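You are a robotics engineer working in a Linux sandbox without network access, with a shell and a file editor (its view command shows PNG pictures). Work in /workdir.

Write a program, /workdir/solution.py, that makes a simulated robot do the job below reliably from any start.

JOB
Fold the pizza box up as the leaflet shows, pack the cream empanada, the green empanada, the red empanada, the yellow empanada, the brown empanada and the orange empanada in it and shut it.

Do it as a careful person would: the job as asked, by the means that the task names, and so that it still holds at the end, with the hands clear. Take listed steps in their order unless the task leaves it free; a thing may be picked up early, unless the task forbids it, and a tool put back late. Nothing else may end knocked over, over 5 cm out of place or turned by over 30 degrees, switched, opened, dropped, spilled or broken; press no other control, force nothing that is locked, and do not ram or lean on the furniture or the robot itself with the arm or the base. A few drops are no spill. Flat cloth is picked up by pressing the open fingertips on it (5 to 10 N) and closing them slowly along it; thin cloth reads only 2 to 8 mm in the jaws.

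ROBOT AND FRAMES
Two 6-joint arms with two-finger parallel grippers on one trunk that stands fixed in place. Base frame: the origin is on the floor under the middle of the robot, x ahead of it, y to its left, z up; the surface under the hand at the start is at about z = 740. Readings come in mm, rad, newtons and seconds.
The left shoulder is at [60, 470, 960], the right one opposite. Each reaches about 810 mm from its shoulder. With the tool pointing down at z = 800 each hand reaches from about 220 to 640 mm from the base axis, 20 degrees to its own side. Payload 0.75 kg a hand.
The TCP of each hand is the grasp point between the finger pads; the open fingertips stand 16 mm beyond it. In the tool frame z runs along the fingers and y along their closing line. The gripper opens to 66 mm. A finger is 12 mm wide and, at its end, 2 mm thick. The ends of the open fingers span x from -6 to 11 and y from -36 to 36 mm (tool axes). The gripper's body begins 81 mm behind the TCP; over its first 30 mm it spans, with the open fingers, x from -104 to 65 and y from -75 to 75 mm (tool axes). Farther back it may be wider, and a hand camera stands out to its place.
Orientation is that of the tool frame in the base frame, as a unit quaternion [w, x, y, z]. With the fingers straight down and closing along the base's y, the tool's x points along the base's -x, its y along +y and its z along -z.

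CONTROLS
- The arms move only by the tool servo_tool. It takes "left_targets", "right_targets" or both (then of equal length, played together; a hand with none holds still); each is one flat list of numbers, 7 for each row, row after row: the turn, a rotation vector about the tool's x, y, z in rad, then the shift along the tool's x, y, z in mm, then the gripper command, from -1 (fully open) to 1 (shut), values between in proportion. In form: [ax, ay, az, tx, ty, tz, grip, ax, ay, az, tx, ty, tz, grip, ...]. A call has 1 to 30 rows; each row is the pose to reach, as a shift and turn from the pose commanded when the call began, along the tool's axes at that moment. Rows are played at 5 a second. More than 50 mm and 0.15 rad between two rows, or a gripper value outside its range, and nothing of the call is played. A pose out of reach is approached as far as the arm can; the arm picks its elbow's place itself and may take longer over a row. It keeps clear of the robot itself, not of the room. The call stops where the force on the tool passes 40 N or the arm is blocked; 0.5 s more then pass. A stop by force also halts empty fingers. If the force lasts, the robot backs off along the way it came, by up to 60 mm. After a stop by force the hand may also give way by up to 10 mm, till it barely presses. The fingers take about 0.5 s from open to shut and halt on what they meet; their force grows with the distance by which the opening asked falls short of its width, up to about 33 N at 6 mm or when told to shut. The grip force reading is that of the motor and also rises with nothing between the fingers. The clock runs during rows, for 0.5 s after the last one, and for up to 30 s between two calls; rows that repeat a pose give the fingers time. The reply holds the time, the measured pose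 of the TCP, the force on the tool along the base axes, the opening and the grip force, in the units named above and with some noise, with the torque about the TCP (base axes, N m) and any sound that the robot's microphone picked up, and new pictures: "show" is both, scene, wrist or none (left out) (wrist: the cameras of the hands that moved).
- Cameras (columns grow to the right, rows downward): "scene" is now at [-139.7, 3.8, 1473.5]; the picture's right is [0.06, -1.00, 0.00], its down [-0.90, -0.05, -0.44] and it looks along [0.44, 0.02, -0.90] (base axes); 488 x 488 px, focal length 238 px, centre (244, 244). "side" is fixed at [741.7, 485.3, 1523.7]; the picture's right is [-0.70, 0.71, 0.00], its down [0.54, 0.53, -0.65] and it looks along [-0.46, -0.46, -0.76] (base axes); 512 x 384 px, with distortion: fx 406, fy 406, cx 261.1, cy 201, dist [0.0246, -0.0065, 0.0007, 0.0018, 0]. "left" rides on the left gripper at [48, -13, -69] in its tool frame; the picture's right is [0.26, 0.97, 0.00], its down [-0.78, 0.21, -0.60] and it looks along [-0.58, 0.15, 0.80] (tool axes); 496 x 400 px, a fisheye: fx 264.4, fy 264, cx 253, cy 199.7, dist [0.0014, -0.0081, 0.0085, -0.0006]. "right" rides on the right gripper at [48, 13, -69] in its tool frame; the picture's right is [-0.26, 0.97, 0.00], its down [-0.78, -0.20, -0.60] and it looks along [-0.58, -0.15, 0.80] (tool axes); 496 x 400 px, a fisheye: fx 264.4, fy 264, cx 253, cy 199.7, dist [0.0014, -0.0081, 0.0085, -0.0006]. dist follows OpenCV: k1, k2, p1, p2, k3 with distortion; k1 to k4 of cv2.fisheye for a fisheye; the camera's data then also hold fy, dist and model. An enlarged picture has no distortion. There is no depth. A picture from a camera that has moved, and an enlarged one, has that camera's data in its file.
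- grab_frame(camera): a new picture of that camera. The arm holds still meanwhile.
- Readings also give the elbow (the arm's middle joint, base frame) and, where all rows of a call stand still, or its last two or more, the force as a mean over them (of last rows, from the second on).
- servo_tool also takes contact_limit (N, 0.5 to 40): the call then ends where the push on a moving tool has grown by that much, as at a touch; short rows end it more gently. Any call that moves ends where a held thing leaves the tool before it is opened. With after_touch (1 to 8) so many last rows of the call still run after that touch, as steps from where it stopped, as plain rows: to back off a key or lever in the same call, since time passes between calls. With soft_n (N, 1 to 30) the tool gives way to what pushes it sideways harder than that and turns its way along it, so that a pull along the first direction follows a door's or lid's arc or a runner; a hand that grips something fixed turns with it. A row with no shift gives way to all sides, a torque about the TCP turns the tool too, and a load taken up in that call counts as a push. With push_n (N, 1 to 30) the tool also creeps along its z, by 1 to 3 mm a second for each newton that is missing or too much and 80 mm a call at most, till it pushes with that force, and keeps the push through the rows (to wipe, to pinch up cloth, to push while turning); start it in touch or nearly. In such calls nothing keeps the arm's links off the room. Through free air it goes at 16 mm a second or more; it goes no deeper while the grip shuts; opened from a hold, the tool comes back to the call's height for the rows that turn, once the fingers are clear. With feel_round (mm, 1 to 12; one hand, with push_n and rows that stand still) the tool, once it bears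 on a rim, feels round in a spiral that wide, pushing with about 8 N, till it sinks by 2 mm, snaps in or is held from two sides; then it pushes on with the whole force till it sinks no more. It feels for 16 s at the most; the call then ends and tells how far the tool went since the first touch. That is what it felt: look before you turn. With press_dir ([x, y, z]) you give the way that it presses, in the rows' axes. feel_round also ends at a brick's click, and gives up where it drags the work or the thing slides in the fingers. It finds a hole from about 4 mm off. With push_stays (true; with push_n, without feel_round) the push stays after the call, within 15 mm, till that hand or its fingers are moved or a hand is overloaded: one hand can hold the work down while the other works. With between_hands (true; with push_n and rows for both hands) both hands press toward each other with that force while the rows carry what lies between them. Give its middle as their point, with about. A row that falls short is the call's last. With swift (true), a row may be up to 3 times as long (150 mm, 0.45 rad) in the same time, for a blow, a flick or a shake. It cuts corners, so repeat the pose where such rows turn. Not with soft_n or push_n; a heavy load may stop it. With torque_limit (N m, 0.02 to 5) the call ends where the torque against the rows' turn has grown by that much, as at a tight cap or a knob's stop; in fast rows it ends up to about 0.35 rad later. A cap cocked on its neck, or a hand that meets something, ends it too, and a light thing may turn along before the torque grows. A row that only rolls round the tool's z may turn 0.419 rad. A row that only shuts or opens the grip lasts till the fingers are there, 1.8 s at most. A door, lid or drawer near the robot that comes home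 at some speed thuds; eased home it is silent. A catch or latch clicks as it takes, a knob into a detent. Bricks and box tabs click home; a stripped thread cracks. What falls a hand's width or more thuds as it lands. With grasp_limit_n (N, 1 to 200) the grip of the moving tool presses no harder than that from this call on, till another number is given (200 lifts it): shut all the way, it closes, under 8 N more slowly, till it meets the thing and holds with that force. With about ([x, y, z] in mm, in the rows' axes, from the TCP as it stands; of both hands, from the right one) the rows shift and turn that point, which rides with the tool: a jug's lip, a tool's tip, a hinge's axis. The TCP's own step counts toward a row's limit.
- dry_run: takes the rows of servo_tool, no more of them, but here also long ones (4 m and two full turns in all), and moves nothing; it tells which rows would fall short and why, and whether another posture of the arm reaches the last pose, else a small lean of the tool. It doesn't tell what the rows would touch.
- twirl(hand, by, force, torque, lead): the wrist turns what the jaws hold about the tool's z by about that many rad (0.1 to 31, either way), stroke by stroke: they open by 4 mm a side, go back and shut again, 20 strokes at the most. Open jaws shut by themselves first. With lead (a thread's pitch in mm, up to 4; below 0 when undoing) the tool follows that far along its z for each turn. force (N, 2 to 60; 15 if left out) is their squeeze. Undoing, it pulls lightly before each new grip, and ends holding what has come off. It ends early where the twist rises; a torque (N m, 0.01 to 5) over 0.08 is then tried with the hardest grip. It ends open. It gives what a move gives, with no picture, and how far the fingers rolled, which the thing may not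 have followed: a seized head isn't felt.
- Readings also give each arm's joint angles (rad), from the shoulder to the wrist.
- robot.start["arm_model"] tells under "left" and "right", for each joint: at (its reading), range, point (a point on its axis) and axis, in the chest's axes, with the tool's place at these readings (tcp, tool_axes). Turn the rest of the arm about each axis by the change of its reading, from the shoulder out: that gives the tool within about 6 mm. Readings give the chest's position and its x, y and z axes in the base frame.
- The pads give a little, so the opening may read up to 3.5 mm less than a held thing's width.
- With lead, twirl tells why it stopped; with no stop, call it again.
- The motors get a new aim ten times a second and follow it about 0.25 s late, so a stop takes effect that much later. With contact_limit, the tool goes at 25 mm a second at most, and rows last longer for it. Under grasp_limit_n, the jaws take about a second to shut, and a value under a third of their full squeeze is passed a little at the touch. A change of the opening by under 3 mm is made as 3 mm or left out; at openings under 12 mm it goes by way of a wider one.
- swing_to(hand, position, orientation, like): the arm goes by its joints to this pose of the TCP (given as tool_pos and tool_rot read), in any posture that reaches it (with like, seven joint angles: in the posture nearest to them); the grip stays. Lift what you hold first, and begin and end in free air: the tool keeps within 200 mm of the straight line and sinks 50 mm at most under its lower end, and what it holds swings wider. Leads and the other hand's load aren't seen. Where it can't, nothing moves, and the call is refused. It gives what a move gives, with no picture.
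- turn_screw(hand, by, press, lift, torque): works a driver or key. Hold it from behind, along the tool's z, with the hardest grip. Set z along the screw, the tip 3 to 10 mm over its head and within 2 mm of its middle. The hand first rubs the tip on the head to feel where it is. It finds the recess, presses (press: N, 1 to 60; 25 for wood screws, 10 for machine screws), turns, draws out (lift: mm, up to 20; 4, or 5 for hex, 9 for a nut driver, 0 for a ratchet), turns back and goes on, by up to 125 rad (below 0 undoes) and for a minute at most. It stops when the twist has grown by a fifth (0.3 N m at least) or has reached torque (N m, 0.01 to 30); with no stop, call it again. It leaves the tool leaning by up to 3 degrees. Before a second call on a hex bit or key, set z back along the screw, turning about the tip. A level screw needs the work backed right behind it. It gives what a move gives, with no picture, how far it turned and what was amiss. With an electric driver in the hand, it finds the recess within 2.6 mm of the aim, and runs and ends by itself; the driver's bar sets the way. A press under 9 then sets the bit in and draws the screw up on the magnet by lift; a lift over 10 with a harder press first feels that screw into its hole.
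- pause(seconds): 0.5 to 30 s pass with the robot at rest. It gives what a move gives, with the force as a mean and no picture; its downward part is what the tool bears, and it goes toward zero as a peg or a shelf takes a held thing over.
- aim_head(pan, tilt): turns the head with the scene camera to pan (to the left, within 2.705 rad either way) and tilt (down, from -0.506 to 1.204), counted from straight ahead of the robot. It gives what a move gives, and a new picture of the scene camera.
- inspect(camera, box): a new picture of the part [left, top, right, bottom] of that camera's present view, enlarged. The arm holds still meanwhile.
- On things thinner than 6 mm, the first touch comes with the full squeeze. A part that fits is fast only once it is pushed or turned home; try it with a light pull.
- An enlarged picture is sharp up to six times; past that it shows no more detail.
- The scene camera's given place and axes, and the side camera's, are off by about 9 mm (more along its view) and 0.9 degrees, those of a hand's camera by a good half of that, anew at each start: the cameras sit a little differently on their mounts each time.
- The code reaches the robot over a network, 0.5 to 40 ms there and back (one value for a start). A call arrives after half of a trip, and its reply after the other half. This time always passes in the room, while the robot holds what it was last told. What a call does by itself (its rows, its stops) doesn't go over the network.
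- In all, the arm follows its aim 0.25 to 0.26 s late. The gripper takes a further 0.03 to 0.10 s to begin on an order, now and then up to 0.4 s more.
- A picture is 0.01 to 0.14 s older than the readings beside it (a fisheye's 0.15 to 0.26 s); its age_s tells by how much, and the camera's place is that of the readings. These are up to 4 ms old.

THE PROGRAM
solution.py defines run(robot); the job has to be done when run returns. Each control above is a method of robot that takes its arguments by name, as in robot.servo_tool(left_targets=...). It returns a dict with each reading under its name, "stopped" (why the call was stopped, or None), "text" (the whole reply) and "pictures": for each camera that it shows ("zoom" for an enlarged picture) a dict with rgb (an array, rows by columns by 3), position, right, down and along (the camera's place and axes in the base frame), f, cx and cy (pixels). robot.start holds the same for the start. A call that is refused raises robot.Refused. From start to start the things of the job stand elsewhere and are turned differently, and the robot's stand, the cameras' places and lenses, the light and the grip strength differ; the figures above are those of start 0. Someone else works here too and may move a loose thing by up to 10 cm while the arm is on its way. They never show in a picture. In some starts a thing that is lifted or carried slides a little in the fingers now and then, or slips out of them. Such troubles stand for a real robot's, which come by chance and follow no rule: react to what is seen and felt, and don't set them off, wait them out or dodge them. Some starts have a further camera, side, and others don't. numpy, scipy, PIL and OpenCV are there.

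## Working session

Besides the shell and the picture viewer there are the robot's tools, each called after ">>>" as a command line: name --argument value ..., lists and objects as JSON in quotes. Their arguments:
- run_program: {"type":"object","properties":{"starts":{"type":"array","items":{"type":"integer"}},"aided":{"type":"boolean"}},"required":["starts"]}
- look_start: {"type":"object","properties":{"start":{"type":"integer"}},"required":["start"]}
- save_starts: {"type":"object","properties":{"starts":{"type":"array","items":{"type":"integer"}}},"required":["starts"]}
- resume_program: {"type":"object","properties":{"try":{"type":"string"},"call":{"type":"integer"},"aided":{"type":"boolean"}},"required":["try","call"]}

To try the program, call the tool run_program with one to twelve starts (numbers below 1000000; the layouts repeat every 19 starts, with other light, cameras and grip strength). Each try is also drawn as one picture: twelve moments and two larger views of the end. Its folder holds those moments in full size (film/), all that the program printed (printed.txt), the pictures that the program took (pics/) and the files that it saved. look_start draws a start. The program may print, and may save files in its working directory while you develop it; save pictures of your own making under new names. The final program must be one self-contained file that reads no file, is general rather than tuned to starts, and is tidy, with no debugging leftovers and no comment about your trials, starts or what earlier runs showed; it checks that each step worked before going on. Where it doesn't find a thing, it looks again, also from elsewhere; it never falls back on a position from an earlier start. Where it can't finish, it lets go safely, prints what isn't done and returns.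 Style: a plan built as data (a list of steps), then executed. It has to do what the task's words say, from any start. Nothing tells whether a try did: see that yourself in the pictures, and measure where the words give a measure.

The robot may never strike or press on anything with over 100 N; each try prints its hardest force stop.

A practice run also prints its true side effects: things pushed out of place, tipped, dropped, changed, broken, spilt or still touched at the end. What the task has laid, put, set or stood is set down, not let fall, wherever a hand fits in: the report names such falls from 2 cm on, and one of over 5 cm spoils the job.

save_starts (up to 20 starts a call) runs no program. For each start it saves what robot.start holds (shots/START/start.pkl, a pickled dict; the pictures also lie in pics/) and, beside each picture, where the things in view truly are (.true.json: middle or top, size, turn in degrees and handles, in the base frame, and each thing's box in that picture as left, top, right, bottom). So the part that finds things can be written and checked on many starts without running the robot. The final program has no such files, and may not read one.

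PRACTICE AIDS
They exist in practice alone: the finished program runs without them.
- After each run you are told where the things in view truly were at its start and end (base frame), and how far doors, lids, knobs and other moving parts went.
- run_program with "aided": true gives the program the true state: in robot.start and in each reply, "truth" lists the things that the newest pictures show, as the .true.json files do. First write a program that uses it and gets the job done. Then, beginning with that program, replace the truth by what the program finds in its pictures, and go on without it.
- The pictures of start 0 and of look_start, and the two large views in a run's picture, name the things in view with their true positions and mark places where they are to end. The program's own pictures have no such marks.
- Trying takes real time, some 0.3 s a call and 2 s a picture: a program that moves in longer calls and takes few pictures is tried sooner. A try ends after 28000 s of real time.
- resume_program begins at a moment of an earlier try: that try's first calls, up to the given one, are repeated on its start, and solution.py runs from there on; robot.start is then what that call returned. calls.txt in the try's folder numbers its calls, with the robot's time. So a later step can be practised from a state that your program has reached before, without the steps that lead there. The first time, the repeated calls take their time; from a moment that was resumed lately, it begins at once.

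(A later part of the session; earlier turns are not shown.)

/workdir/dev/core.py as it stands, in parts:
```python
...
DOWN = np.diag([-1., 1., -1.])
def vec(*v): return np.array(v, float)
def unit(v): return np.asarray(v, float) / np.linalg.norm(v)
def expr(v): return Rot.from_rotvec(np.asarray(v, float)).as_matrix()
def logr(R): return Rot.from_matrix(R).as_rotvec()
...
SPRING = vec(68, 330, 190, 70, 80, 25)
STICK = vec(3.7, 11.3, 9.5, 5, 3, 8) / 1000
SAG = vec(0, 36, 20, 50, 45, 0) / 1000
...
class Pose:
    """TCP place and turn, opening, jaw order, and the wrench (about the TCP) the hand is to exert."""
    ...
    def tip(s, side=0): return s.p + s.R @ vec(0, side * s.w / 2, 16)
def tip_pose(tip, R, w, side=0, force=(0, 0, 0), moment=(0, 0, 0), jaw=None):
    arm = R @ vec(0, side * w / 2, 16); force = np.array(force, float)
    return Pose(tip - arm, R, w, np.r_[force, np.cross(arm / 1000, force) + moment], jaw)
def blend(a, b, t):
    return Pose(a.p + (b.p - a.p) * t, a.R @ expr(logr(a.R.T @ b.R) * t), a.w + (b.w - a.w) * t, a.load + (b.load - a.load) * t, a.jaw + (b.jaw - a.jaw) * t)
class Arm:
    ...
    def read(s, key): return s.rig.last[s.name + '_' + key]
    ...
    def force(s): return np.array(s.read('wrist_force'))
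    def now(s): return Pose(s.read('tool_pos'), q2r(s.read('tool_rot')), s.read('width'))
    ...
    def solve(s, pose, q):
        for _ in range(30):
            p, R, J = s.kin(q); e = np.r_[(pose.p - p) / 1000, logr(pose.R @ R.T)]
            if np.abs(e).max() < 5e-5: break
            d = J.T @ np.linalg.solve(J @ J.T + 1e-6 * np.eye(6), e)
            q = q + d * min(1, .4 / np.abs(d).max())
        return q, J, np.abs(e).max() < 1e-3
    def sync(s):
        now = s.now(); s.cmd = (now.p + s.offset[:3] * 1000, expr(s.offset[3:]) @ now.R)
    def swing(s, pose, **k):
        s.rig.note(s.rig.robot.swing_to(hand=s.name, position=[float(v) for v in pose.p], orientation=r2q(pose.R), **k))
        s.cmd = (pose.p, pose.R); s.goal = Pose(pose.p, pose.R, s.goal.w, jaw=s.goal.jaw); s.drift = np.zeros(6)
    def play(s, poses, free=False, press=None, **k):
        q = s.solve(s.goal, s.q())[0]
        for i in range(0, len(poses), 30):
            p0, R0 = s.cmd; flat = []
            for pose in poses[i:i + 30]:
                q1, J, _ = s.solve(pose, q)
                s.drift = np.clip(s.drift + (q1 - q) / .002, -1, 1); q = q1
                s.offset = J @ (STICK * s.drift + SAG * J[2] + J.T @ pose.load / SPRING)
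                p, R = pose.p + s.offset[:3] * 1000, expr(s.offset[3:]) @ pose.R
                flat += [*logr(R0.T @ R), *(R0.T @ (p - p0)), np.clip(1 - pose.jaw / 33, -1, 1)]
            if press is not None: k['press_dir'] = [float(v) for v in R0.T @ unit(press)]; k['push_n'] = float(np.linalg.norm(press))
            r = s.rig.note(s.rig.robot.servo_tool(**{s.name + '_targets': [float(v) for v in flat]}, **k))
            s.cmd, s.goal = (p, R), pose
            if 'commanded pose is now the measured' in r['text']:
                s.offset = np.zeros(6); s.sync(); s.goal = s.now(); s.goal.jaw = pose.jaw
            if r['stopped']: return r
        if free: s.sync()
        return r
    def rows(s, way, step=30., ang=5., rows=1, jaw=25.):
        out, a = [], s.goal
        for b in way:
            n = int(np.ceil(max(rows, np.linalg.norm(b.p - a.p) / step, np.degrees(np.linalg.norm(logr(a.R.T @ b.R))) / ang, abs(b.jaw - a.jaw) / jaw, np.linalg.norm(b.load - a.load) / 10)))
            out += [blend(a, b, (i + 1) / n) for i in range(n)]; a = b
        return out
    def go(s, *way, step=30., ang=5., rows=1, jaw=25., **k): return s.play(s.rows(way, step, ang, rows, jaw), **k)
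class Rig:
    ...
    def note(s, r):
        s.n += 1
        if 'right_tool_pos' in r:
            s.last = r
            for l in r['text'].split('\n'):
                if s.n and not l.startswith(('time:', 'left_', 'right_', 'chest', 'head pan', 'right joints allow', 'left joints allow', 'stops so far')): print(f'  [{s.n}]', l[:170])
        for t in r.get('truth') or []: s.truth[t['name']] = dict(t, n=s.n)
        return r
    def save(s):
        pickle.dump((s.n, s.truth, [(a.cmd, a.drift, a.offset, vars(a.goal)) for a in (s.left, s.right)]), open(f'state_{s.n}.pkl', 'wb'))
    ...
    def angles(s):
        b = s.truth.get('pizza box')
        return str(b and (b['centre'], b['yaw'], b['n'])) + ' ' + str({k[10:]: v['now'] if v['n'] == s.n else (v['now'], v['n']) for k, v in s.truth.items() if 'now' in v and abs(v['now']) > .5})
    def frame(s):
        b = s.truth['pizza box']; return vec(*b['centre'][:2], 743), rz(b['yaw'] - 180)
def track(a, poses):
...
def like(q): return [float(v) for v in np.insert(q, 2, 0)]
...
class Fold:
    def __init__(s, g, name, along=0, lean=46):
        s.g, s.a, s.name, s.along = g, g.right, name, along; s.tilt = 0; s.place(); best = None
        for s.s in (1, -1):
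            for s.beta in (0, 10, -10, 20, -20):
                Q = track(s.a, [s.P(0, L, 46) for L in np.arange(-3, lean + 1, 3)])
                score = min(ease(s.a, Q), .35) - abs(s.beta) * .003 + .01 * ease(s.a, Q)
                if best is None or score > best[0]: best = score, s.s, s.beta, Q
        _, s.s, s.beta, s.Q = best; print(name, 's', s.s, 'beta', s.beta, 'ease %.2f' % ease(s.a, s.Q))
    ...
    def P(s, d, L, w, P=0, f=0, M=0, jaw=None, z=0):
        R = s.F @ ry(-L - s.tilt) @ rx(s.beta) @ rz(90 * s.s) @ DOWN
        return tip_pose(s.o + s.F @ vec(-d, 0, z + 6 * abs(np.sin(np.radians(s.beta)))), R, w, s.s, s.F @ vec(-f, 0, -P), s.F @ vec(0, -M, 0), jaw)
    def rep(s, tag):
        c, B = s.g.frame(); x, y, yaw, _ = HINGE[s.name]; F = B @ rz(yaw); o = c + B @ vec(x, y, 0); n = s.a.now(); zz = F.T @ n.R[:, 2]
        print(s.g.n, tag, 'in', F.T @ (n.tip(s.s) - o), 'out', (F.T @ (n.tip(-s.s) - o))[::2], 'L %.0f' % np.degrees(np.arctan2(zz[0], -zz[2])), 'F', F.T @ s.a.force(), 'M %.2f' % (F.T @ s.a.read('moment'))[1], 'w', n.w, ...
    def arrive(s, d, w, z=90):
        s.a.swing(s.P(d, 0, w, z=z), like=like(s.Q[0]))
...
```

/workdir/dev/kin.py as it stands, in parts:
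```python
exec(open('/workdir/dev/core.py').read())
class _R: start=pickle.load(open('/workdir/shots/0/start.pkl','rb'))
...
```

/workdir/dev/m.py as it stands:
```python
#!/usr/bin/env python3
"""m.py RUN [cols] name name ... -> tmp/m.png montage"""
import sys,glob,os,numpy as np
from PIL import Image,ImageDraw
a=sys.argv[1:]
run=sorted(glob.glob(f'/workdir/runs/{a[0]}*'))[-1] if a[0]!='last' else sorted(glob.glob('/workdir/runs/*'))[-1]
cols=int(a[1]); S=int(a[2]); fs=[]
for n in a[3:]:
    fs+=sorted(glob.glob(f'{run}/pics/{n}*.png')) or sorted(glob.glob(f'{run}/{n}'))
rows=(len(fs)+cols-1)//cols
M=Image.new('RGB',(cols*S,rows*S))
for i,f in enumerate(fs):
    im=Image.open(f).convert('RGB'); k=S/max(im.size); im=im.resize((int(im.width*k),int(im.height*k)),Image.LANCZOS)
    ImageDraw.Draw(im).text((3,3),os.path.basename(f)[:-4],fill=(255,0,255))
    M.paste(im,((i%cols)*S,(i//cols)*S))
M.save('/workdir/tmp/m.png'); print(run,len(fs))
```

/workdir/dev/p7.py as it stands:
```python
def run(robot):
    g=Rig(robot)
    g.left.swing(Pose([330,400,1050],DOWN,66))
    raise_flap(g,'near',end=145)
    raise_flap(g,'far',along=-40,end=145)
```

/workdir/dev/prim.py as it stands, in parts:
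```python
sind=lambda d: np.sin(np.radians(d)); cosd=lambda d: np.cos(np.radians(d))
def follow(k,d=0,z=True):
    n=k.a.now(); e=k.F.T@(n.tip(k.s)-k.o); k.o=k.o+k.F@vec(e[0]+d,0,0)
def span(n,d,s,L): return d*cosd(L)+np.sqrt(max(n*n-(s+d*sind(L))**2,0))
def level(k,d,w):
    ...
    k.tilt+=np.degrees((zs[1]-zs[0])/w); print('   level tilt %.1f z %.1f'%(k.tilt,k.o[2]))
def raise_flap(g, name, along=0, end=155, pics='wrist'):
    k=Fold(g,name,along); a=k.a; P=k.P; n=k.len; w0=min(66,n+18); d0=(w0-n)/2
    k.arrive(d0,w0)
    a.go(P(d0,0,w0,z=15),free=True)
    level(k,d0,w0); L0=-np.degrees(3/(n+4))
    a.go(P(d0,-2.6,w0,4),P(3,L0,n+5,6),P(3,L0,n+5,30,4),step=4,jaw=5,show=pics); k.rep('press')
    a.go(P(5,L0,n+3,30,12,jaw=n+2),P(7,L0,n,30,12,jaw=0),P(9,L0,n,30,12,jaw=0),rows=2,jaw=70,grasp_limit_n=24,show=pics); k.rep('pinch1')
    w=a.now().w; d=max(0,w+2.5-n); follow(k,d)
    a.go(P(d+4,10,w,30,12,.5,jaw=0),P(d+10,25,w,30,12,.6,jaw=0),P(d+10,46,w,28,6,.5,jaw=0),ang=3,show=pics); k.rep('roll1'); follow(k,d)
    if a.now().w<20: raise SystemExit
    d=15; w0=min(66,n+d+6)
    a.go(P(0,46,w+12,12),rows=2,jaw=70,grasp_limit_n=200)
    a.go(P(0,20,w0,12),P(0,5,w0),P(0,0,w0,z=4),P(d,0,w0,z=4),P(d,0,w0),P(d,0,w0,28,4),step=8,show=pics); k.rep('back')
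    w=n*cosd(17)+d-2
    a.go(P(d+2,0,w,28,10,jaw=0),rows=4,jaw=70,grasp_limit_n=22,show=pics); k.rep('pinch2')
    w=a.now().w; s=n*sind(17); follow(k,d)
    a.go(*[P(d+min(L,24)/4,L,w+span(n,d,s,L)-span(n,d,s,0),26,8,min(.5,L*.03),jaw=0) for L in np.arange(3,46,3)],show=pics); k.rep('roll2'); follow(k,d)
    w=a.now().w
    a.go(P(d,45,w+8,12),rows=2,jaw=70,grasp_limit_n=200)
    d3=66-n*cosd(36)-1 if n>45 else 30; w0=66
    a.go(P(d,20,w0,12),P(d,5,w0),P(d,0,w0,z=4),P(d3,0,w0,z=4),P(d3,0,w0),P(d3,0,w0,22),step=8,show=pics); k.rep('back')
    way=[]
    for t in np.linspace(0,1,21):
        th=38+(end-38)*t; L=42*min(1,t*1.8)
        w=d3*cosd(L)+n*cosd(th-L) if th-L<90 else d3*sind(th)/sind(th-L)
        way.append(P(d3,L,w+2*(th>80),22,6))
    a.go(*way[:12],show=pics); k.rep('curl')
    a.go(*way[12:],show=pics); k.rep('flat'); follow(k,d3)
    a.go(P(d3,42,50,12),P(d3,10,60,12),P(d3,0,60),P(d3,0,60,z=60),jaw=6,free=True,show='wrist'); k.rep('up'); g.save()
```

>>> run_program --starts '[3]' --aided true

```text
start 3: the program crashed; ended at 6 s after 6 calls; force stops 0; side effects: pz box is still touched; picture: runs/036_start3/film.png
truly, at the start (base frame, mm): pizza box middle [418.0, -178.0, 742.0], turned -171.0 degrees; empanada middle [518.0, 296.0, 754.0], turned -158.0 degrees; pizza box inside top [418.0, -180.0, 743.0], turned -171.0 degrees; empanada middle [612.0, 326.0, 754.0], turned -168.0 degrees; empanada middle [542.0, 221.0, 754.0], turned -165.0 degrees; empanada middle [636.0, 252.0, 754.0], turned -155.0 degrees; empanada middle [566.0, 147.0, 754.0], turned -157.0 degrees; empanada middle [660.0, 177.0, 754.0], turned -166.0 degrees; pizza box right front ear middle [274.0, -66.0, 742.0], turned to -0.0 degrees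 (shut 90.0, open 0.0); pizza box front wall middle [399.0, -49.0, 742.0], turned to -0.0 degrees (shut 90.0, open 0.0); pizza box wall top middle [395.0, -22.0, 742.0], turned to 0.0 degrees (shut 90.0, open 0.0); pizza box right side middle [294.0, -197.0, 742.0], turned to -0.0 degrees (shut 90.0, open 0.0); pizza box inner wall middle [390.0, 5.0, 742.0], turned to 0.0 degrees (shut 90.0, open 0.0); pizza box left front ear middle [522.0, -29.0, 742.0], turned to -0.0 degrees (shut 90.0, open 0.0); baking sheet middle [588.0, 238.0, 744.0], turned -162.0 degrees; pizza box left side middle [542.0, -160.0, 742.0], turned to -0.0 degrees (shut 90.0, open 0.0)
truly, at the end (base frame, mm): pizza box middle [418.0, -178.0, 741.0], turned -171.0 degrees; empanada middle [518.0, 296.0, 754.0], turned -158.0 degrees; pizza box inside top [418.0, -180.0, 743.0], turned -171.0 degrees; empanada middle [612.0, 326.0, 754.0], turned -168.0 degrees; empanada middle [542.0, 221.0, 754.0], turned -165.0 degrees; empanada middle [636.0, 252.0, 754.0], turned -155.0 degrees; empanada middle [566.0, 147.0, 754.0], turned -157.0 degrees; empanada middle [660.0, 177.0, 754.0], turned -166.0 degrees; pizza box right side middle [294.0, -197.0, 742.0], turned to 0.0 degrees (shut 90.0, open 0.0); pizza box right back ear middle [314.0, -326.0, 742.0], turned to 0.0 degrees (shut 90.0, open 0.0); pizza box right front ear middle [274.0, -66.0, 742.0], turned to 0.0 degrees (shut 90.0, open 0.0); pizza box back wall middle [438.0, -308.0, 742.0], turned to 0.0 degrees (shut 90.0, open 0.0); pizza box front wall middle [399.0, -49.0, 742.0], turned to 0.0 degrees (shut 90.0, open 0.0); pizza box wall top middle [395.0, -22.0, 742.0], turned to 0.0 degrees (shut 90.0, open 0.0); pizza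 box inner wall middle [390.0, 5.0, 742.0], turned to 0.0 degrees (shut 90.0, open 0.0); pizza box left side middle [542.0, -159.0, 742.0], turned to -0.0 degrees (shut 90.0, open 0.0)
truly, parts that move: pizza box right front ear turns from 90 (shut) to 0 (open) degrees: -0 at the start, -0 to -0 on the way, 0 at the end; pizza box front wall turns from 90 (shut) to 0 (open) degrees: -0 at the start, -0 to -0 on the way, 0 at the end; pizza box wall top turns from 90 (shut) to 0 (open) degrees: 0 at the start, 0 to 0 on the way, 0 at the end; pizza box right side turns from 90 (shut) to 0 (open) degrees: -0 at the start, -0 to -0 on the way, 0 at the end; pizza box inner wall turns from 90 (shut) to 0 (open) degrees: 0 at the start, 0 to 0 on the way, 0 at the end; pizza box left front ear turns from 90 (shut) to 0 (open) degrees: -0 at the start, -0 to -0 on the way, -0 at the end; pizza box left side turns from 90 (shut) to 0 (open) degrees: -0 at the start, -0 to -0 on the way, -0 at the end; pizza box right back ear turns from 90 (shut) to 0 (open) degrees: -0 at the start, -0 to -0 on the way, 0 at the end
near s 1 beta 0 ease 0.36
   touch 1 -0.6 10.0
Traceback (most recent call last):
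  File "solution.py", line 204, in run
    raise_flap(g,'near',end=145)
    ~~~~~~~~~~^^^^^^^^^^^^^^^^^^
  File "solution.py", line 176, in raise_flap
    level(k,d0,w0); L0=-np.degrees(3/(n+4))
    ~~~~~^^^^^^^^^
  File "solution.py", line 162, in level
    a.go(T(7),ang=8)
    ~~~~^^^^^^^^^^^^
  File "solution.py", line 89, in go
    def go(s, *way, step=30., ang=5., rows=1, jaw=25., **k): return s.play(s.rows(way, step, ang, rows, jaw), **k)
                                                                    ~~~~~~^^^^^^^^^^^^^^^^^^^^^^^^^^^^^^^^^^^^^^^^
  File "solution.py", line 76, in play
    r = s.rig.note(s.rig.robot.servo_tool(**{s.name + '_targets': [float(v) for v in flat]}, **k))
                   ~~~~~~~~~~~~~~~~~~~~~~^^^^^^^^^^^^^^^^^^^^^^^^^^^^^^^^^^^^^^^^^^^^^^^^^^^^^^^^
Refused: row 1 steps farther than a row can; nothing moved
```

```bash
cd /workdir && python - <<'EOF'
s=open('dev/core.py').read()
i=s.index("    def play(s, poses"); j=s.index("    def rows(s, way")
s=s[:i]+'''    def orders(s, poses):
        q = s.solve(s.goal, s.q())[0]; out = []; last = Pose(*s.cmd, s.goal.w, jaw=s.goal.jaw)
        for pose in poses:
            q1, J, _ = s.solve(pose, q)
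            s.drift = np.clip(s.drift + (q1 - q) / .002, -1, 1); q = q1
            s.offset = J @ (STICK * s.drift + SAG * J[2] + J.T @ pose.load / SPRING)
            order = Pose(pose.p + s.offset[:3] * 1000, expr(s.offset[3:]) @ pose.R, pose.w, jaw=pose.jaw)
            n = 1 + int(max(np.linalg.norm(order.p - last.p) / 48, np.linalg.norm(logr(last.R.T @ order.R)) / .145))
            out += [(blend(last, order, (i + 1) / n), pose) for i in range(n)]; last = order
        return out
    def flat(s, orders):
        p0, R0 = s.cmd
        return [float(v) for o, _ in orders for v in (*logr(R0.T @ o.R), *(R0.T @ (o.p - p0)), np.clip(1 - o.jaw / 33, -1, 1))]
    def play(s, poses, free=False, **k):
        orders = s.orders(poses)
        for i in range(0, len(orders), 30):
            r = s.rig.note(s.rig.robot.servo_tool(**{s.name + '_targets': s.flat(orders[i:i + 30])}, **k))
            o, pose = orders[i:i + 30][-1]; s.cmd, s.goal = (o.p, o.R), pose
            if 'commanded pose is now the measured' in r['text']:
                s.offset = np.zeros(6); s.sync(); s.goal = s.now(); s.goal.jaw = pose.jaw
            if r['stopped']: return r
        if free: s.sync()
        return r
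'''+s[j:]
open('dev/core.py','w').write(s)
EOF
cat dev/core.py dev/prim.py dev/p7.py > solution.py
```

```text
(no output)
```

>>> run_program --starts '[3]' --aided true

```text
start 3: the program ran to its end; ended at 17 s after 11 calls; force stops 1, the hardest at 40 N; side effects: none; picture: runs/037_start3/film.png
truly, at the start (base frame, mm): pizza box middle [418.0, -178.0, 742.0], turned -171.0 degrees; empanada middle [518.0, 296.0, 754.0], turned -158.0 degrees; pizza box inside top [418.0, -180.0, 743.0], turned -171.0 degrees; empanada middle [612.0, 326.0, 754.0], turned -168.0 degrees; empanada middle [542.0, 221.0, 754.0], turned -165.0 degrees; empanada middle [636.0, 252.0, 754.0], turned -155.0 degrees; empanada middle [566.0, 147.0, 754.0], turned -157.0 degrees; empanada middle [660.0, 177.0, 754.0], turned -166.0 degrees; pizza box right front ear middle [274.0, -66.0, 742.0], turned to -0.0 degrees (shut 90.0, open 0.0); pizza box front wall middle [399.0, -49.0, 742.0], turned to -0.0 degrees (shut 90.0, open 0.0); pizza box wall top middle [395.0, -22.0, 742.0], turned to 0.0 degrees (shut 90.0, open 0.0); pizza box right side middle [294.0, -197.0, 742.0], turned to -0.0 degrees (shut 90.0, open 0.0); pizza box inner wall middle [390.0, 5.0, 742.0], turned to 0.0 degrees (shut 90.0, open 0.0); pizza box left front ear middle [522.0, -29.0, 742.0], turned to -0.0 degrees (shut 90.0, open 0.0); baking sheet middle [588.0, 238.0, 744.0], turned -162.0 degrees; pizza box left side middle [542.0, -160.0, 742.0], turned to -0.0 degrees (shut 90.0, open 0.0)
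truly, at the end (base frame, mm): pizza box middle [441.0, -179.0, 742.0], turned -174.0 degrees; empanada middle [518.0, 296.0, 754.0], turned -158.0 degrees; pizza box inside top [442.0, -181.0, 743.0], turned -174.0 degrees; empanada middle [612.0, 326.0, 754.0], turned -168.0 degrees; empanada middle [542.0, 221.0, 754.0], turned -165.0 degrees; empanada middle [636.0, 252.0, 754.0], turned -155.0 degrees; empanada middle [566.0, 147.0, 754.0], turned -157.0 degrees; empanada middle [660.0, 177.0, 754.0], turned -166.0 degrees; pizza box right side middle [316.0, -192.0, 743.0], turned to 2.5 degrees (shut 90.0, open 0.0); pizza box right back ear middle [330.0, -321.0, 743.0], turned to 0.1 degrees (shut 90.0, open 0.0); pizza box right front ear middle [303.0, -60.0, 743.0], turned to 0.4 degrees (shut 90.0, open 0.0); pizza box back wall middle [455.0, -309.0, 742.0], turned to 0.0 degrees (shut 90.0, open 0.0); pizza box front wall middle [428.0, -49.0, 742.0], turned to -0.0 degrees (shut 90.0, open 0.0); pizza box wall top middle [425.0, -22.0, 741.0], turned to -0.0 degrees (shut 90.0, open 0.0); pizza box inner wall middle [423.0, 5.0, 742.0], turned to 0.0 degrees (shut 90.0, open 0.0); pizza box left side middle [566.0, -167.0, 742.0], turned to 0.0 degrees (shut 90.0, open 0.0)
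truly, parts that move: pizza box right front ear turns from 90 (shut) to 0 (open) degrees: -0 at the start, -0 to 0.4 on the way, 0.4 at the end; pizza box front wall turns from 90 (shut) to 0 (open) degrees: -0 at the start, -0 to -0 on the way, -0 at the end; pizza box wall top turns from 90 (shut) to 0 (open) degrees: 0 at the start, 0 to 0 on the way, -0 at the end; pizza box right side turns from 90 (shut) to 0 (open) degrees: -0 at the start, -0 to 2.5 on the way, 2.5 at the end; pizza box inner wall turns from 90 (shut) to 0 (open) degrees: 0 at the start, 0 to 0 on the way, 0 at the end; pizza box left front ear turns from 90 (shut) to 0 (open) degrees: -0 at the start, -0 to -0 on the way, -0 at the end; pizza box left side turns from 90 (shut) to 0 (open) degrees: -0 at the start, -0 to -0 on the way, 0 at the end; pizza box right back ear turns from 90 (shut) to 0 (open) degrees: -0 at the start, -0 to 0.1 on the way, 0.1 at the end
near s 1 beta 0 ease 0.36
   touch 1 -0.5 13.6
   touch -1 -6.2 1.2
   touch -1 -6.9 8.5
   level tilt -6.0 z 742.5
9 press in [-5.1  5.3  0.2] out [48.9 -8.9] L -10 F [-0.5 -4.  17.2] M 0.51 w 54.7 gf 4.2 [417.0, -175.0, 741.0] 9.0 
  [10] stopped in row 5 (right hand): the force on the tool passed its limit at 40 N (the readings are from after the stop); the commanded pose is now the measured one
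10 pinch1 in [-5.6  6.1  0.4] out [50.3 -8.2] L -9 F [ 4.  -1.7  4.9] M 0.39 w 56.6 gf 4.7 [419.0, -175.0, 742.0] 8.0 
11 roll1 in [22.9 11.4  2.1] out [22.9  2.1] L 39 F [2.9 2.  1.8] M 0.08 w 0.0 gf 16.1 [441.0, -179.0, 742.0] 6.0 rs=2
```

```bash
cd /workdir && python dev/m.py 037 3 420 '00[1-9]*right' '01*right'
```

```text
/workdir/runs/037_start3 3
```

View /workdir/tmp/m.png

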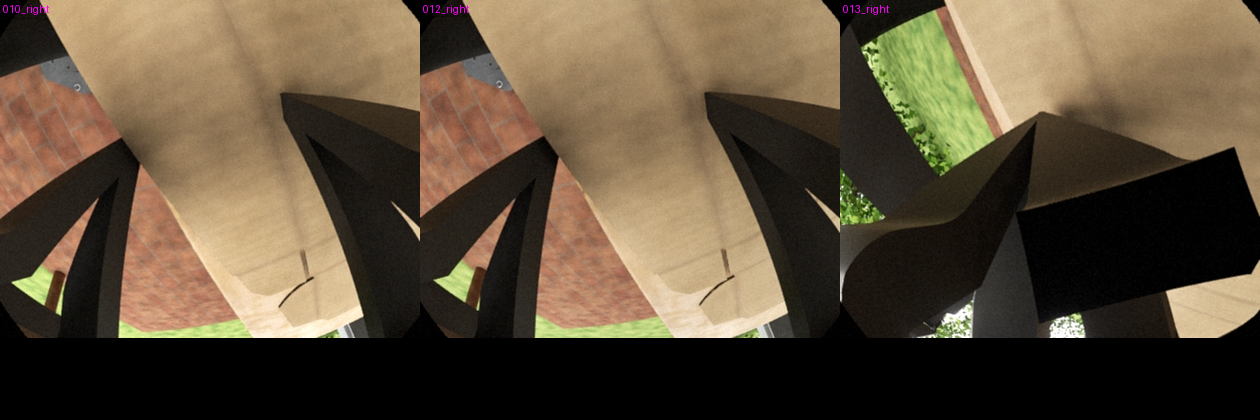

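```bash
cd /workdir && cat >> dev/prim.py <<'EOF'
def drag(g,to,at=(0,-60)):
    a=g.right; c,B=g.frame(); p=c+B@vec(*at,0); R=DOWN; d=vec(*to,743)-c; u=unit(d)
    T=lambda p,z=0,P=0,f=0: tip_pose(p+Z*z,R,40,0,-Z*P+u*f)
    a.swing(T(p,90),like=like(track(a,[T(p)])[0]))
    a.go(T(p,10),free=True)
    a.go(T(p),T(p,0,14,6),T(p+d,0,14,6),T(p+d,0,2),T(p+d,40),step=10,free=True,show='wrist'); print('dragged',g.angles())
EOF
cat > dev/p7.py <<'EOF'
def run(robot):
    g=Rig(robot)
    g.left.swing(Pose([330,400,1050],DOWN,66))
    drag(g,(410,-240))
    raise_flap(g,'near',end=145)
    raise_flap(g,'far',along=-20,end=145)
EOF
cat dev/core.py dev/prim.py dev/p7.py > solution.py
```

```text
(no output)
```

>>> run_program --starts '[4]' --aided true

```text
start 4: the program ran to its end; ended at 23 s after 13 calls; force stops 0; side effects: pz box right side is still touched; picture: runs/038_start4/film.png
truly, at the start (base frame, mm): pizza box middle [359.0, -200.0, 741.0], turned 179.0 degrees; empanada middle [427.0, 194.0, 754.0], turned -91.0 degrees; pizza box inside top [359.0, -201.0, 743.0], turned 179.0 degrees; empanada middle [436.0, 292.0, 754.0], turned -101.0 degrees; empanada middle [505.0, 187.0, 754.0], turned -98.0 degrees; empanada middle [514.0, 285.0, 754.0], turned -88.0 degrees; empanada middle [582.0, 179.0, 754.0], turned -90.0 degrees; empanada middle [592.0, 278.0, 754.0], turned -99.0 degrees; baking sheet middle [508.0, 236.0, 744.0], turned -95.0 degrees; pizza box front wall middle [360.0, -69.0, 741.0], turned to -0.0 degrees (shut 90.0, open 0.0); pizza box wall top middle [360.0, -42.0, 741.0], turned to 0.0 degrees (shut 90.0, open 0.0); pizza box inner wall middle [360.0, -15.0, 741.0], turned to 0.0 degrees (shut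 90.0, open 0.0); pizza box right front ear middle [234.0, -66.0, 741.0], turned to -0.0 degrees (shut 90.0, open 0.0); pizza box left front ear middle [485.0, -69.0, 741.0], turned to -0.0 degrees (shut 90.0, open 0.0); pizza box right side middle [233.0, -199.0, 741.0], turned to 0.0 degrees (shut 90.0, open 0.0); pizza box left side middle [484.0, -201.0, 741.0], turned to 0.0 degrees (shut 90.0, open 0.0)
truly, at the end (base frame, mm): pizza box middle [447.0, -233.0, 741.0], turned 176.0 degrees; empanada middle [427.0, 194.0, 754.0], turned -91.0 degrees; pizza box inside top [446.0, -234.0, 743.0], turned 176.0 degrees; empanada middle [436.0, 292.0, 754.0], turned -101.0 degrees; empanada middle [505.0, 187.0, 754.0], turned -98.0 degrees; empanada middle [514.0, 285.0, 754.0], turned -88.0 degrees; empanada middle [582.0, 179.0, 754.0], turned -90.0 degrees; empanada middle [592.0, 278.0, 754.0], turned -99.0 degrees; pizza box right side middle [321.0, -223.0, 741.0], turned to -0.0 degrees (shut 90.0, open 0.0); pizza box right back ear middle [312.0, -353.0, 742.0], turned to 1.1 degrees (shut 90.0, open 0.0); pizza box right front ear middle [331.0, -91.0, 742.0], turned to 1.0 degrees (shut 90.0, open 0.0); pizza box back wall middle [437.0, -363.0, 741.0], turned to 0.0 degrees (shut 90.0, open 0.0); pizza box front wall middle [456.0, -102.0, 742.0], turned to 0.0 degrees (shut 90.0, open 0.0); pizza box wall top middle [459.0, -75.0, 742.0], turned to -0.0 degrees (shut 90.0, open 0.0); pizza box inner wall middle [461.0, -48.0, 742.0], turned to -0.0 degrees (shut 90.0, open 0.0); pizza box left side middle [572.0, -242.0, 742.0], turned to 0.0 degrees (shut 90.0, open 0.0)
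truly, parts that move: pizza box front wall turns from 90 (shut) to 0 (open) degrees: -0 at the start, -0 to -0 on the way, 0 at the end; pizza box wall top turns from 90 (shut) to 0 (open) degrees: 0 at the start, 0 to 0 on the way, -0 at the end; pizza box inner wall turns from 90 (shut) to 0 (open) degrees: 0 at the start, 0 to 0 on the way, -0 at the end; pizza box right front ear turns from 90 (shut) to 0 (open) degrees: -0 at the start, -0 to 1 on the way, 1 at the end; pizza box left front ear turns from 90 (shut) to 0 (open) degrees: -0 at the start, -0 to -0 on the way, -0 at the end; pizza box right side turns from 90 (shut) to 0 (open) degrees: 0 at the start, 0 to 0 on the way, -0 at the end; pizza box left side turns from 90 (shut) to 0 (open) degrees: 0 at the start, 0 to 0 on the way, 0 at the end; pizza box back wall turns from 90 (shut) to 0 (open) degrees: -0 at the start, -0 to -0 on the way, 0 at the end
dragged [407.0, -228.0, 741.0] 1.0 
near s -1 beta 0 ease 0.45
   touch 1 -0.6 8.1
   touch -1 -0.1 15.7
   level tilt -0.1 z 742.4
11 press in [-0.7  1.6 -0.2] out [52.1 -3.6] L -4 F [ 0.4 -2.1 21.9] M 0.58 w 52.9 gf 0.0 [409.0, -227.0, 741.0] 1.0 
12 pinch1 in [27.9  4.7 -0.7] out [46.4 -1.8] L -3 F [10.4  2.5 24.6] M 0.16 w 18.6 gf 24.3 [432.0, -236.0, 741.0] -4.0 
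13 roll1 in [32.8 15.3 -4.7] out [32.8 -4.7] L 45 F [ 6.   5.9 13.7] M -0.10 w 0.0 gf 17.1 [447.0, -233.0, 741.0] -4.0
```

```bash
cd /workdir && python - <<'EOF'
s=open('dev/core.py').read()
s=s.replace("s.F @ vec(-f, 0, -P), s.F","s.F @ vec(-f, 0, -P * s.gain), s.F").replace("s.tilt = 0;","s.tilt = 0; s.gain = 1;")
open('dev/core.py','w').write(s)
s=open('dev/prim.py').read()
i=s.index('def raise_flap'); j=s.index('def drag')
s=s[:i]+'''def press(k,d,L,w,P):
    for _ in range(3):
        k.a.go(k.P(d,L,w,P,3),rows=2); f=k.a.force()[2]
        if abs(f-P)<2.5: break
        k.gain=np.clip(k.gain+(P-f)/P*.9,.6,1.6)
def raise_flap(g, name, along=0, end=155, pics='wrist'):
    k=Fold(g,name,along); a=k.a; P=k.P; n=k.len; w=n+6
    k.arrive(-4,w)
    a.go(P(-4,0,w,z=15),free=True)
    level(k,-4,w); L0=-np.degrees(3/w)
    a.go(P(-4,L0-2.5,w,z=2),P(12,L0-2.5,w,z=2),P(12,L0,w,8),step=4); follow(k,6)
    press(k,6,L0,w,29); k.rep('press')
    way=[P(7,L0,w-2,29,10,jaw=w-4),P(8,L0,w-3,29,12,jaw=w-4)]
    for L in np.arange(L0+2.5,47,2.5):
        jaw=max(n-5.5,w-4-(L-L0)*.45)
        way.append(P(8+min(L-L0,26)*.3-(w-jaw-4)*.6,L,jaw+2.5,29-max(0,L-20)*.2,12-max(0,L-25)*.4,min(.6,(L-L0)*.03),jaw=jaw))
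    a.go(*way,show=pics); k.rep('roll1'); follow(k)
    if a.read('finger_force')<5: raise SystemExit
    d=15; w=min(66,n+d+4)
    a.go(P(0,45,n+6,10),jaw=6)
    a.go(P(0,20,w,10),P(0,5,w),P(0,0,w,z=4),P(d+3,0,w,z=4),P(d+3,0,w),P(d+3,0,w,28,4),step=8,show=pics); k.rep('back'); follow(k,w-n*cosd(17))
    d=w-n*cosd(17)-3; s=n*sind(17)
    way=[P(d+3,0,w-3,28,8,jaw=w-6)]*2
    for L in np.arange(3,46,3):
        jaw=span(n,d,s,L)-4.5
        way.append(P(d+3+min(L,24)/4,L,jaw+3,26,8,min(.5,L*.03),jaw=jaw))
    a.go(*way,show=pics); k.rep('roll2'); follow(k,d)
    w=a.now().w
    a.go(P(d,45,w+9,10),jaw=6)
    d3=66-n*cosd(36)-1 if n>45 else 30; w0=66
    a.go(P(d,20,w0,10),P(d,5,w0),P(d,0,w0,z=4),P(d3,0,w0,z=4),P(d3,0,w0),P(d3,0,w0,22),step=8,show=pics); k.rep('back')
    way=[]
    for t in np.linspace(0,1,21):
        th=38+(end-38)*t; L=42*min(1,t*1.8)
        w=d3*cosd(L)+n*cosd(th-L) if th-L<90 else d3*sind(th)/sind(th-L)
        way.append(P(d3,L,w+2*(th>80),22,6))
    a.go(*way[:12],show=pics); k.rep('curl')
    a.go(*way[12:],show=pics); k.rep('flat'); follow(k,d3)
    a.go(P(d3,42,50,12),P(d3,10,60,12),P(d3,0,60),P(d3,0,60,z=60),jaw=6,free=True,show='wrist'); k.rep('up'); g.save()
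'''+s[j:]
open('dev/prim.py','w').write(s)
EOF
cat dev/core.py dev/prim.py dev/p7.py > solution.py
```

```text
(no output)
```

>>> run_program --starts '[4]' --aided true

```text
start 4: the program ran to its end; ended at 20 s after 14 calls; force stops 1, the hardest at 40 N; side effects: pz box is still touched; picture: runs/039_start4/film.png
truly, at the start (base frame, mm): pizza box middle [359.0, -200.0, 741.0], turned 179.0 degrees; empanada middle [427.0, 194.0, 754.0], turned -91.0 degrees; pizza box inside top [359.0, -201.0, 743.0], turned 179.0 degrees; empanada middle [436.0, 292.0, 754.0], turned -101.0 degrees; empanada middle [505.0, 187.0, 754.0], turned -98.0 degrees; empanada middle [514.0, 285.0, 754.0], turned -88.0 degrees; empanada middle [582.0, 179.0, 754.0], turned -90.0 degrees; empanada middle [592.0, 278.0, 754.0], turned -99.0 degrees; baking sheet middle [508.0, 236.0, 744.0], turned -95.0 degrees; pizza box front wall middle [360.0, -69.0, 741.0], turned to -0.0 degrees (shut 90.0, open 0.0); pizza box wall top middle [360.0, -42.0, 741.0], turned to 0.0 degrees (shut 90.0, open 0.0); pizza box inner wall middle [360.0, -15.0, 741.0], turned to 0.0 degrees (shut 90.0, open 0.0); pizza box right front ear middle [234.0, -66.0, 741.0], turned to -0.0 degrees (shut 90.0, open 0.0); pizza box left front ear middle [485.0, -69.0, 741.0], turned to -0.0 degrees (shut 90.0, open 0.0); pizza box right side middle [233.0, -199.0, 741.0], turned to 0.0 degrees (shut 90.0, open 0.0); pizza box left side middle [484.0, -201.0, 741.0], turned to 0.0 degrees (shut 90.0, open 0.0)
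truly, at the end (base frame, mm): pizza box middle [419.0, -234.0, 741.0], turned 180.0 degrees; empanada middle [427.0, 194.0, 754.0], turned -91.0 degrees; pizza box inside top [419.0, -235.0, 743.0], turned 180.0 degrees; empanada middle [436.0, 292.0, 754.0], turned -101.0 degrees; empanada middle [505.0, 187.0, 754.0], turned -98.0 degrees; empanada middle [514.0, 285.0, 754.0], turned -88.0 degrees; empanada middle [582.0, 179.0, 754.0], turned -90.0 degrees; empanada middle [592.0, 278.0, 754.0], turned -99.0 degrees; pizza box right side middle [294.0, -233.0, 742.0], turned to 0.8 degrees (shut 90.0, open 0.0); pizza box right back ear middle [293.0, -363.0, 742.0], turned to 0.1 degrees (shut 90.0, open 0.0); pizza box right front ear middle [295.0, -100.0, 742.0], turned to 0.0 degrees (shut 90.0, open 0.0); pizza box front wall middle [421.0, -103.0, 742.0], turned to 0.0 degrees (shut 90.0, open 0.0); pizza box back wall middle [418.0, -364.0, 742.0], turned to -0.0 degrees (shut 90.0, open 0.0); pizza box wall top middle [421.0, -75.0, 742.0], turned to 0.0 degrees (shut 90.0, open 0.0); pizza box inner wall middle [421.0, -48.0, 742.0], turned to 0.0 degrees (shut 90.0, open 0.0); pizza box left side middle [545.0, -235.0, 742.0], turned to 0.0 degrees (shut 90.0, open 0.0)
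truly, parts that move: pizza box front wall turns from 90 (shut) to 0 (open) degrees: -0 at the start, -0 to -0 on the way, 0 at the end; pizza box wall top turns from 90 (shut) to 0 (open) degrees: 0 at the start, 0 to 0 on the way, 0 at the end; pizza box inner wall turns from 90 (shut) to 0 (open) degrees: 0 at the start, 0 to 0 on the way, 0 at the end; pizza box right front ear turns from 90 (shut) to 0 (open) degrees: -0 at the start, -0 to -0 on the way, 0 at the end; pizza box left front ear turns from 90 (shut) to 0 (open) degrees: -0 at the start, -0 to -0 on the way, -0 at the end; pizza box right side turns from 90 (shut) to 0 (open) degrees: 0 at the start, 0 to 0.8 on the way, 0.8 at the end; pizza box left side turns from 90 (shut) to 0 (open) degrees: 0 at the start, 0 to 0 on the way, 0 at the end; pizza box back wall turns from 90 (shut) to 0 (open) degrees: -0 at the start, -0 to -0 on the way, -0 at the end
dragged [408.0, -229.0, 742.0] 1.0 
near s -1 beta 0 ease 0.45
   touch 1 -0.9 12.3
   touch -1 0.1 19.5
   level tilt 0.1 z 742.1
13 press in [-6.4 -5.2 -0.4] out [47.5 -3.6] L -3 F [-0.9 -3.4 30.4] M 1.00 w 54.0 gf 1.2 [411.0, -231.0, 741.0] 1.0 
  [14] stopped in row 5 (right hand): the force on the tool passed its limit at 40 N (the readings are from after the stop); the commanded pose is now the measured one
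14 roll1 in [-3.1 -5.7 -0.5] out [50.3 -1.7] L -1 F [-3.1 -1.6 -0.8] M -0.03 w 53.4 gf 0.2 [419.0, -234.0, 741.0] 0.0
```

```bash
cd /workdir && python - <<'EOF'
s=open('dev/prim.py').read()
s=s.replace("press(k,6,L0,w,29)","press(k,6,L0,w,PP)").replace("P(7,L0,w-2,29,10,jaw=w-4),P(8,L0,w-3,29,12,jaw=w-4)","P(7,L0,w-2,PP,7,jaw=w-4),P(8,L0,w-3,PP,10,jaw=w-4)")
s=s.replace("jaw+2.5,29-max(0,L-20)*.2,12-max(0,L-25)*.4","jaw+2.5,PP-max(0,L-20)*.1,10-max(0,L-25)*.3")
s=s.replace("    a.go(*way,show=pics); k.rep('roll1'); follow(k)","    for i,j in ((0,2),(2,5),(5,8),(8,11),(11,15),(15,99)): a.go(*way[i:j],show=pics); k.rep('roll1')\n    follow(k)")
s=s.replace("P(d+3,0,w,28,4),step=8","P(d+3,0,w,PP,4),step=8").replace("w-3,28,8,jaw=w-6","w-3,PP,8,jaw=w-6").replace("jaw+3,26,8,","jaw+3,PP,8,")
s='PP=23\n'+s
open('dev/prim.py','w').write(s)
EOF
cat dev/core.py dev/prim.py dev/p7.py > solution.py
```

```text
(no output)
```

>>> run_program --starts '[4]' --aided true

```text
start 4: the program ran to its end; ended at 27 s after 20 calls; force stops 0; side effects: pz box is still touched; picture: runs/040_start4/film.png
truly, at the start (base frame, mm): pizza box middle [359.0, -200.0, 741.0], turned 179.0 degrees; empanada middle [427.0, 194.0, 754.0], turned -91.0 degrees; pizza box inside top [359.0, -201.0, 743.0], turned 179.0 degrees; empanada middle [436.0, 292.0, 754.0], turned -101.0 degrees; empanada middle [505.0, 187.0, 754.0], turned -98.0 degrees; empanada middle [514.0, 285.0, 754.0], turned -88.0 degrees; empanada middle [582.0, 179.0, 754.0], turned -90.0 degrees; empanada middle [592.0, 278.0, 754.0], turned -99.0 degrees; baking sheet middle [508.0, 236.0, 744.0], turned -95.0 degrees; pizza box front wall middle [360.0, -69.0, 741.0], turned to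 -0.0 degrees (shut 90.0, open 0.0); pizza box wall top middle [360.0, -42.0, 741.0], turned to 0.0 degrees (shut 90.0, open 0.0); pizza box inner wall middle [360.0, -15.0, 741.0], turned to 0.0 degrees (shut 90.0, open 0.0); pizza box right front ear middle [234.0, -66.0, 741.0], turned to -0.0 degrees (shut 90.0, open 0.0); pizza box left front ear middle [485.0, -69.0, 741.0], turned to -0.0 degrees (shut 90.0, open 0.0); pizza box right side middle [233.0, -199.0, 741.0], turned to 0.0 degrees (shut 90.0, open 0.0); pizza box left side middle [484.0, -201.0, 741.0], turned to 0.0 degrees (shut 90.0, open 0.0)
truly, at the end (base frame, mm): pizza box middle [421.0, -221.0, 741.0], turned -177.0 degrees; empanada middle [427.0, 194.0, 754.0], turned -91.0 degrees; pizza box inside top [421.0, -222.0, 743.0], turned -177.0 degrees; empanada middle [436.0, 292.0, 754.0], turned -101.0 degrees; empanada middle [505.0, 187.0, 754.0], turned -98.0 degrees; empanada middle [514.0, 285.0, 754.0], turned -88.0 degrees; empanada middle [582.0, 179.0, 754.0], turned -90.0 degrees; empanada middle [592.0, 278.0, 754.0], turned -99.0 degrees; pizza box right side middle [296.0, -227.0, 742.0], turned to 0.1 degrees (shut 90.0, open 0.0); pizza box right back ear middle [303.0, -357.0, 742.0], turned to 0.1 degrees (shut 90.0, open 0.0); pizza box right front ear middle [289.0, -95.0, 742.0], turned to 0.0 degrees (shut 90.0, open 0.0); pizza box back wall middle [428.0, -351.0, 742.0], turned to 0.1 degrees (shut 90.0, open 0.0); pizza box front wall middle [415.0, -90.0, 742.0], turned to 0.0 degrees (shut 90.0, open 0.0); pizza box wall top middle [413.0, -63.0, 742.0], turned to 0.0 degrees (shut 90.0, open 0.0); pizza box inner wall middle [412.0, -36.0, 742.0], turned to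 0.0 degrees (shut 90.0, open 0.0); pizza box left side middle [547.0, -214.0, 742.0], turned to 0.0 degrees (shut 90.0, open 0.0)
truly, parts that move: pizza box front wall turns from 90 (shut) to 0 (open) degrees: -0 at the start, -0 to -0 on the way, 0 at the end; pizza box wall top turns from 90 (shut) to 0 (open) degrees: 0 at the start, 0 to 0 on the way, 0 at the end; pizza box inner wall turns from 90 (shut) to 0 (open) degrees: 0 at the start, 0 to 0 on the way, 0 at the end; pizza box right front ear turns from 90 (shut) to 0 (open) degrees: -0 at the start, -0 to -0 on the way, 0 at the end; pizza box left front ear turns from 90 (shut) to 0 (open) degrees: -0 at the start, -0 to -0 on the way, -0 at the end; pizza box right side turns from 90 (shut) to 0 (open) degrees: 0 at the start, 0 to 0.1 on the way, 0.1 at the end; pizza box left side turns from 90 (shut) to 0 (open) degrees: 0 at the start, 0 to 0 on the way, 0 at the end; pizza box back wall turns from 90 (shut) to 0 (open) degrees: -0 at the start, -0 to 0.1 on the way, 0.1 at the end
dragged [408.0, -229.0, 742.0] 1.0 
near s -1 beta 0 ease 0.45
   touch 1 -0.9 10.3
   touch -1 0.2 21.2
   level tilt 0.2 z 742.1
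14 press in [-0.9  0.8 -0.1] out [52.9 -3.5] L -4 F [-3.5 -3.8 20. ] M 0.63 w 54.0 gf 1.1 [414.0, -225.0, 741.0] 2.0 
15 roll1 in [-1.6  1.9 -0.3] out [47.3 -2.7] L -3 F [13.8  3.4 36.5] M 0.74 w 48.9 gf 0.1 [413.0, -225.0, 741.0] 2.0 
16 roll1 in [-1.7  4.7 -1.1] out [45.   2.8] L 5 F [14.5  4.4 35.9] M 0.65 w 46.9 gf 0.1 [413.0, -225.0, 741.0] 2.0 
17 roll1 in [-1.4  7.2 -1.6] out [38.2  7. ] L 12 F [12.   4.1 30.6] M 0.37 w 40.6 gf 0.1 [413.0, -225.0, 741.0] 2.0 
18 roll1 in [-1.6  9.8 -2. ] out [34.  11.1] L 20 F [14.1  7.2 33.8] M 0.34 w 38.0 gf 0.1 [413.0, -225.0, 741.0] 2.0 
19 roll1 in [-1.1 10.9 -2.7] out [32.6 16.1] L 29 F [ 7.7  4.9 29.4] M 0.21 w 38.6 gf 0.1 [421.0, -221.0, 741.0] 3.0 
20 roll1 in [ 0.1 12.9 -3.4] out [26.4 24.5] L 47 F [ 4.7  7.  26.4] M 0.10 w 38.4 gf 0.1 [421.0, -221.0, 741.0] 3.0
```

```bash
cd /workdir && ls runs/040_start4/pics | grep png | tr '\n' ' '; python - <<'EOF'
import glob
from PIL import Image
fs=sorted(glob.glob('/workdir/runs/040_start4/pics/*right.png'))[2:5]+sorted(glob.glob('/workdir/runs/038_start4/pics/*right.png'))[2:4]+sorted(glob.glob('/workdir/runs/039_start4/pics/*right.png'))[2:3]
M=Image.new('RGB',(1500,760))
for i,f in enumerate(fs):
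    M.paste(Image.open(f).crop((130,70,380,260)).resize((500,380),Image.LANCZOS),((i%3)*500,(i//3)*380))
M.save('/workdir/tmp/m.png')
EOF
```

```text
000_left.png 000_right.png 000_scene.png 000_side.png 004_right.png 018_right.png 019_right.png 020_right.png 021_right.png 022_right.png 024_right.png 
```

View /workdir/tmp/m.png

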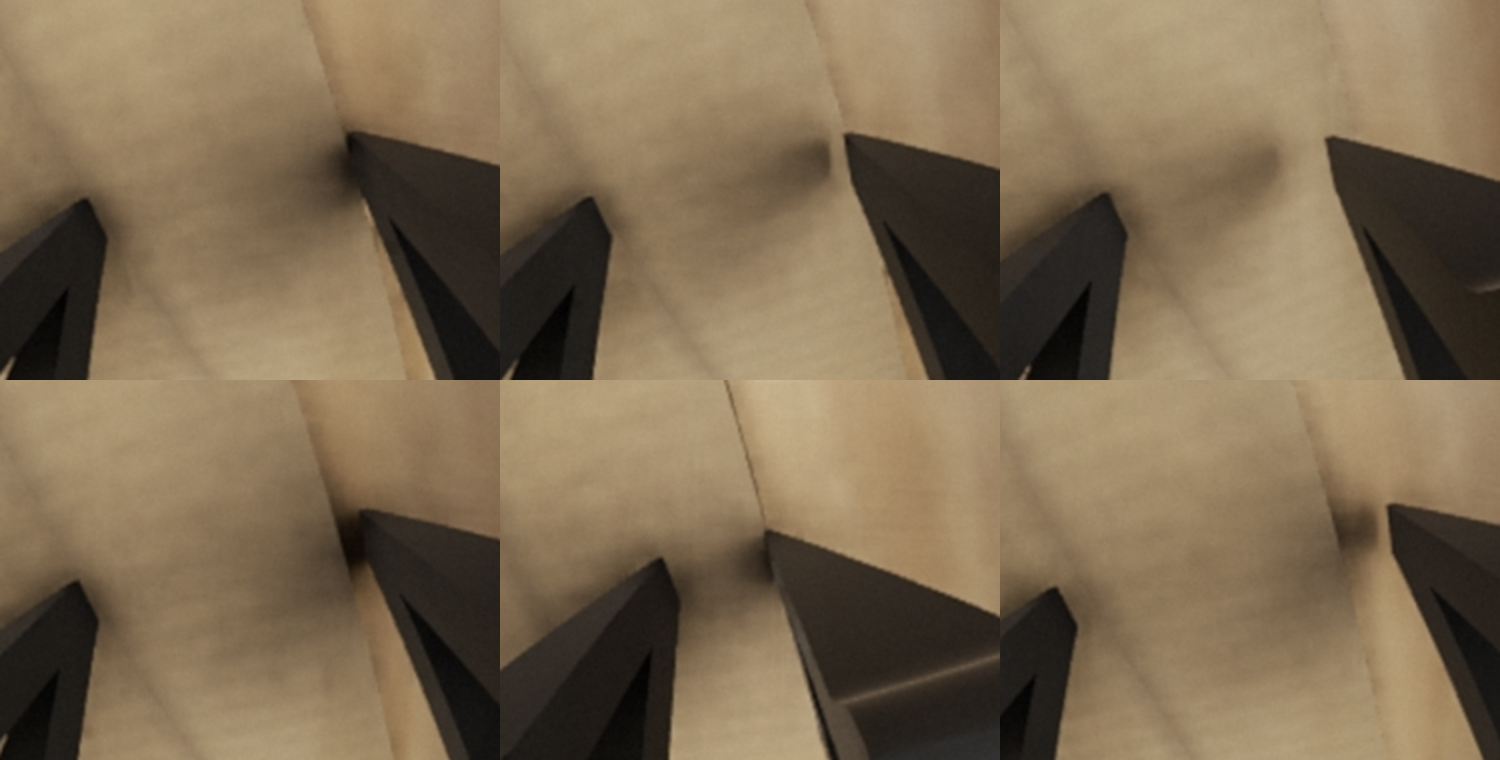

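```bash
cd /workdir && python - <<'EOF'
s=open('dev/prim.py').read()
i=s.index('def press'); j=s.index("    if a.read('finger_force')<5")
s=s[:i]+'''def centre(k,d=None):
    e=k.a.now().tip(k.s)-k.a.goal.tip(k.s); k.o=k.o+e
    g=k.a.goal; k.a.goal=Pose(g.p+e,g.R,g.w,g.load,g.jaw)
    if d is not None: follow(k,d)
def raise_flap(g, name, along=0, end=155, pics='wrist'):
    k=Fold(g,name,along); a=k.a; P=k.P; n=k.len; w=n+7
    k.arrive(-4,w)
    a.go(P(-4,0,w,z=15),free=True)
    level(k,-4,w); L0=-np.degrees(3/n)
    a.go(P(-4,L0-2.5,w,z=2),P(10,L0-2.5,w,z=2),P(10,L0,w),P(10,L0,w,10),step=4,show=pics); k.rep('land'); centre(k,5)
    a.go(P(5,L0,w,PP,3),P(5,L0,n,PP,8,jaw=n-3),rows=2,show=pics); k.rep('pinch'); centre(k,0)
    way=[]
    for L in np.arange(L0+2.5,47,2.5):
        jaw=n-3 if L<6 else n-6.5
        way.append(P(min(L-L0,26)*.3,L,jaw+3,PP-max(0,L-20)*.1,10-max(0,L-25)*.3,min(.6,(L-L0)*.03),jaw=jaw))
    for i,j in ((0,3),(3,6),(6,9),(9,13),(13,99)): a.go(*way[i:j],show=pics); k.rep('roll1')
    follow(k)
'''+s[j:]
open('dev/prim.py','w').write(s)
EOF
cat dev/core.py dev/prim.py dev/p7.py > solution.py
```

```text
(no output)
```

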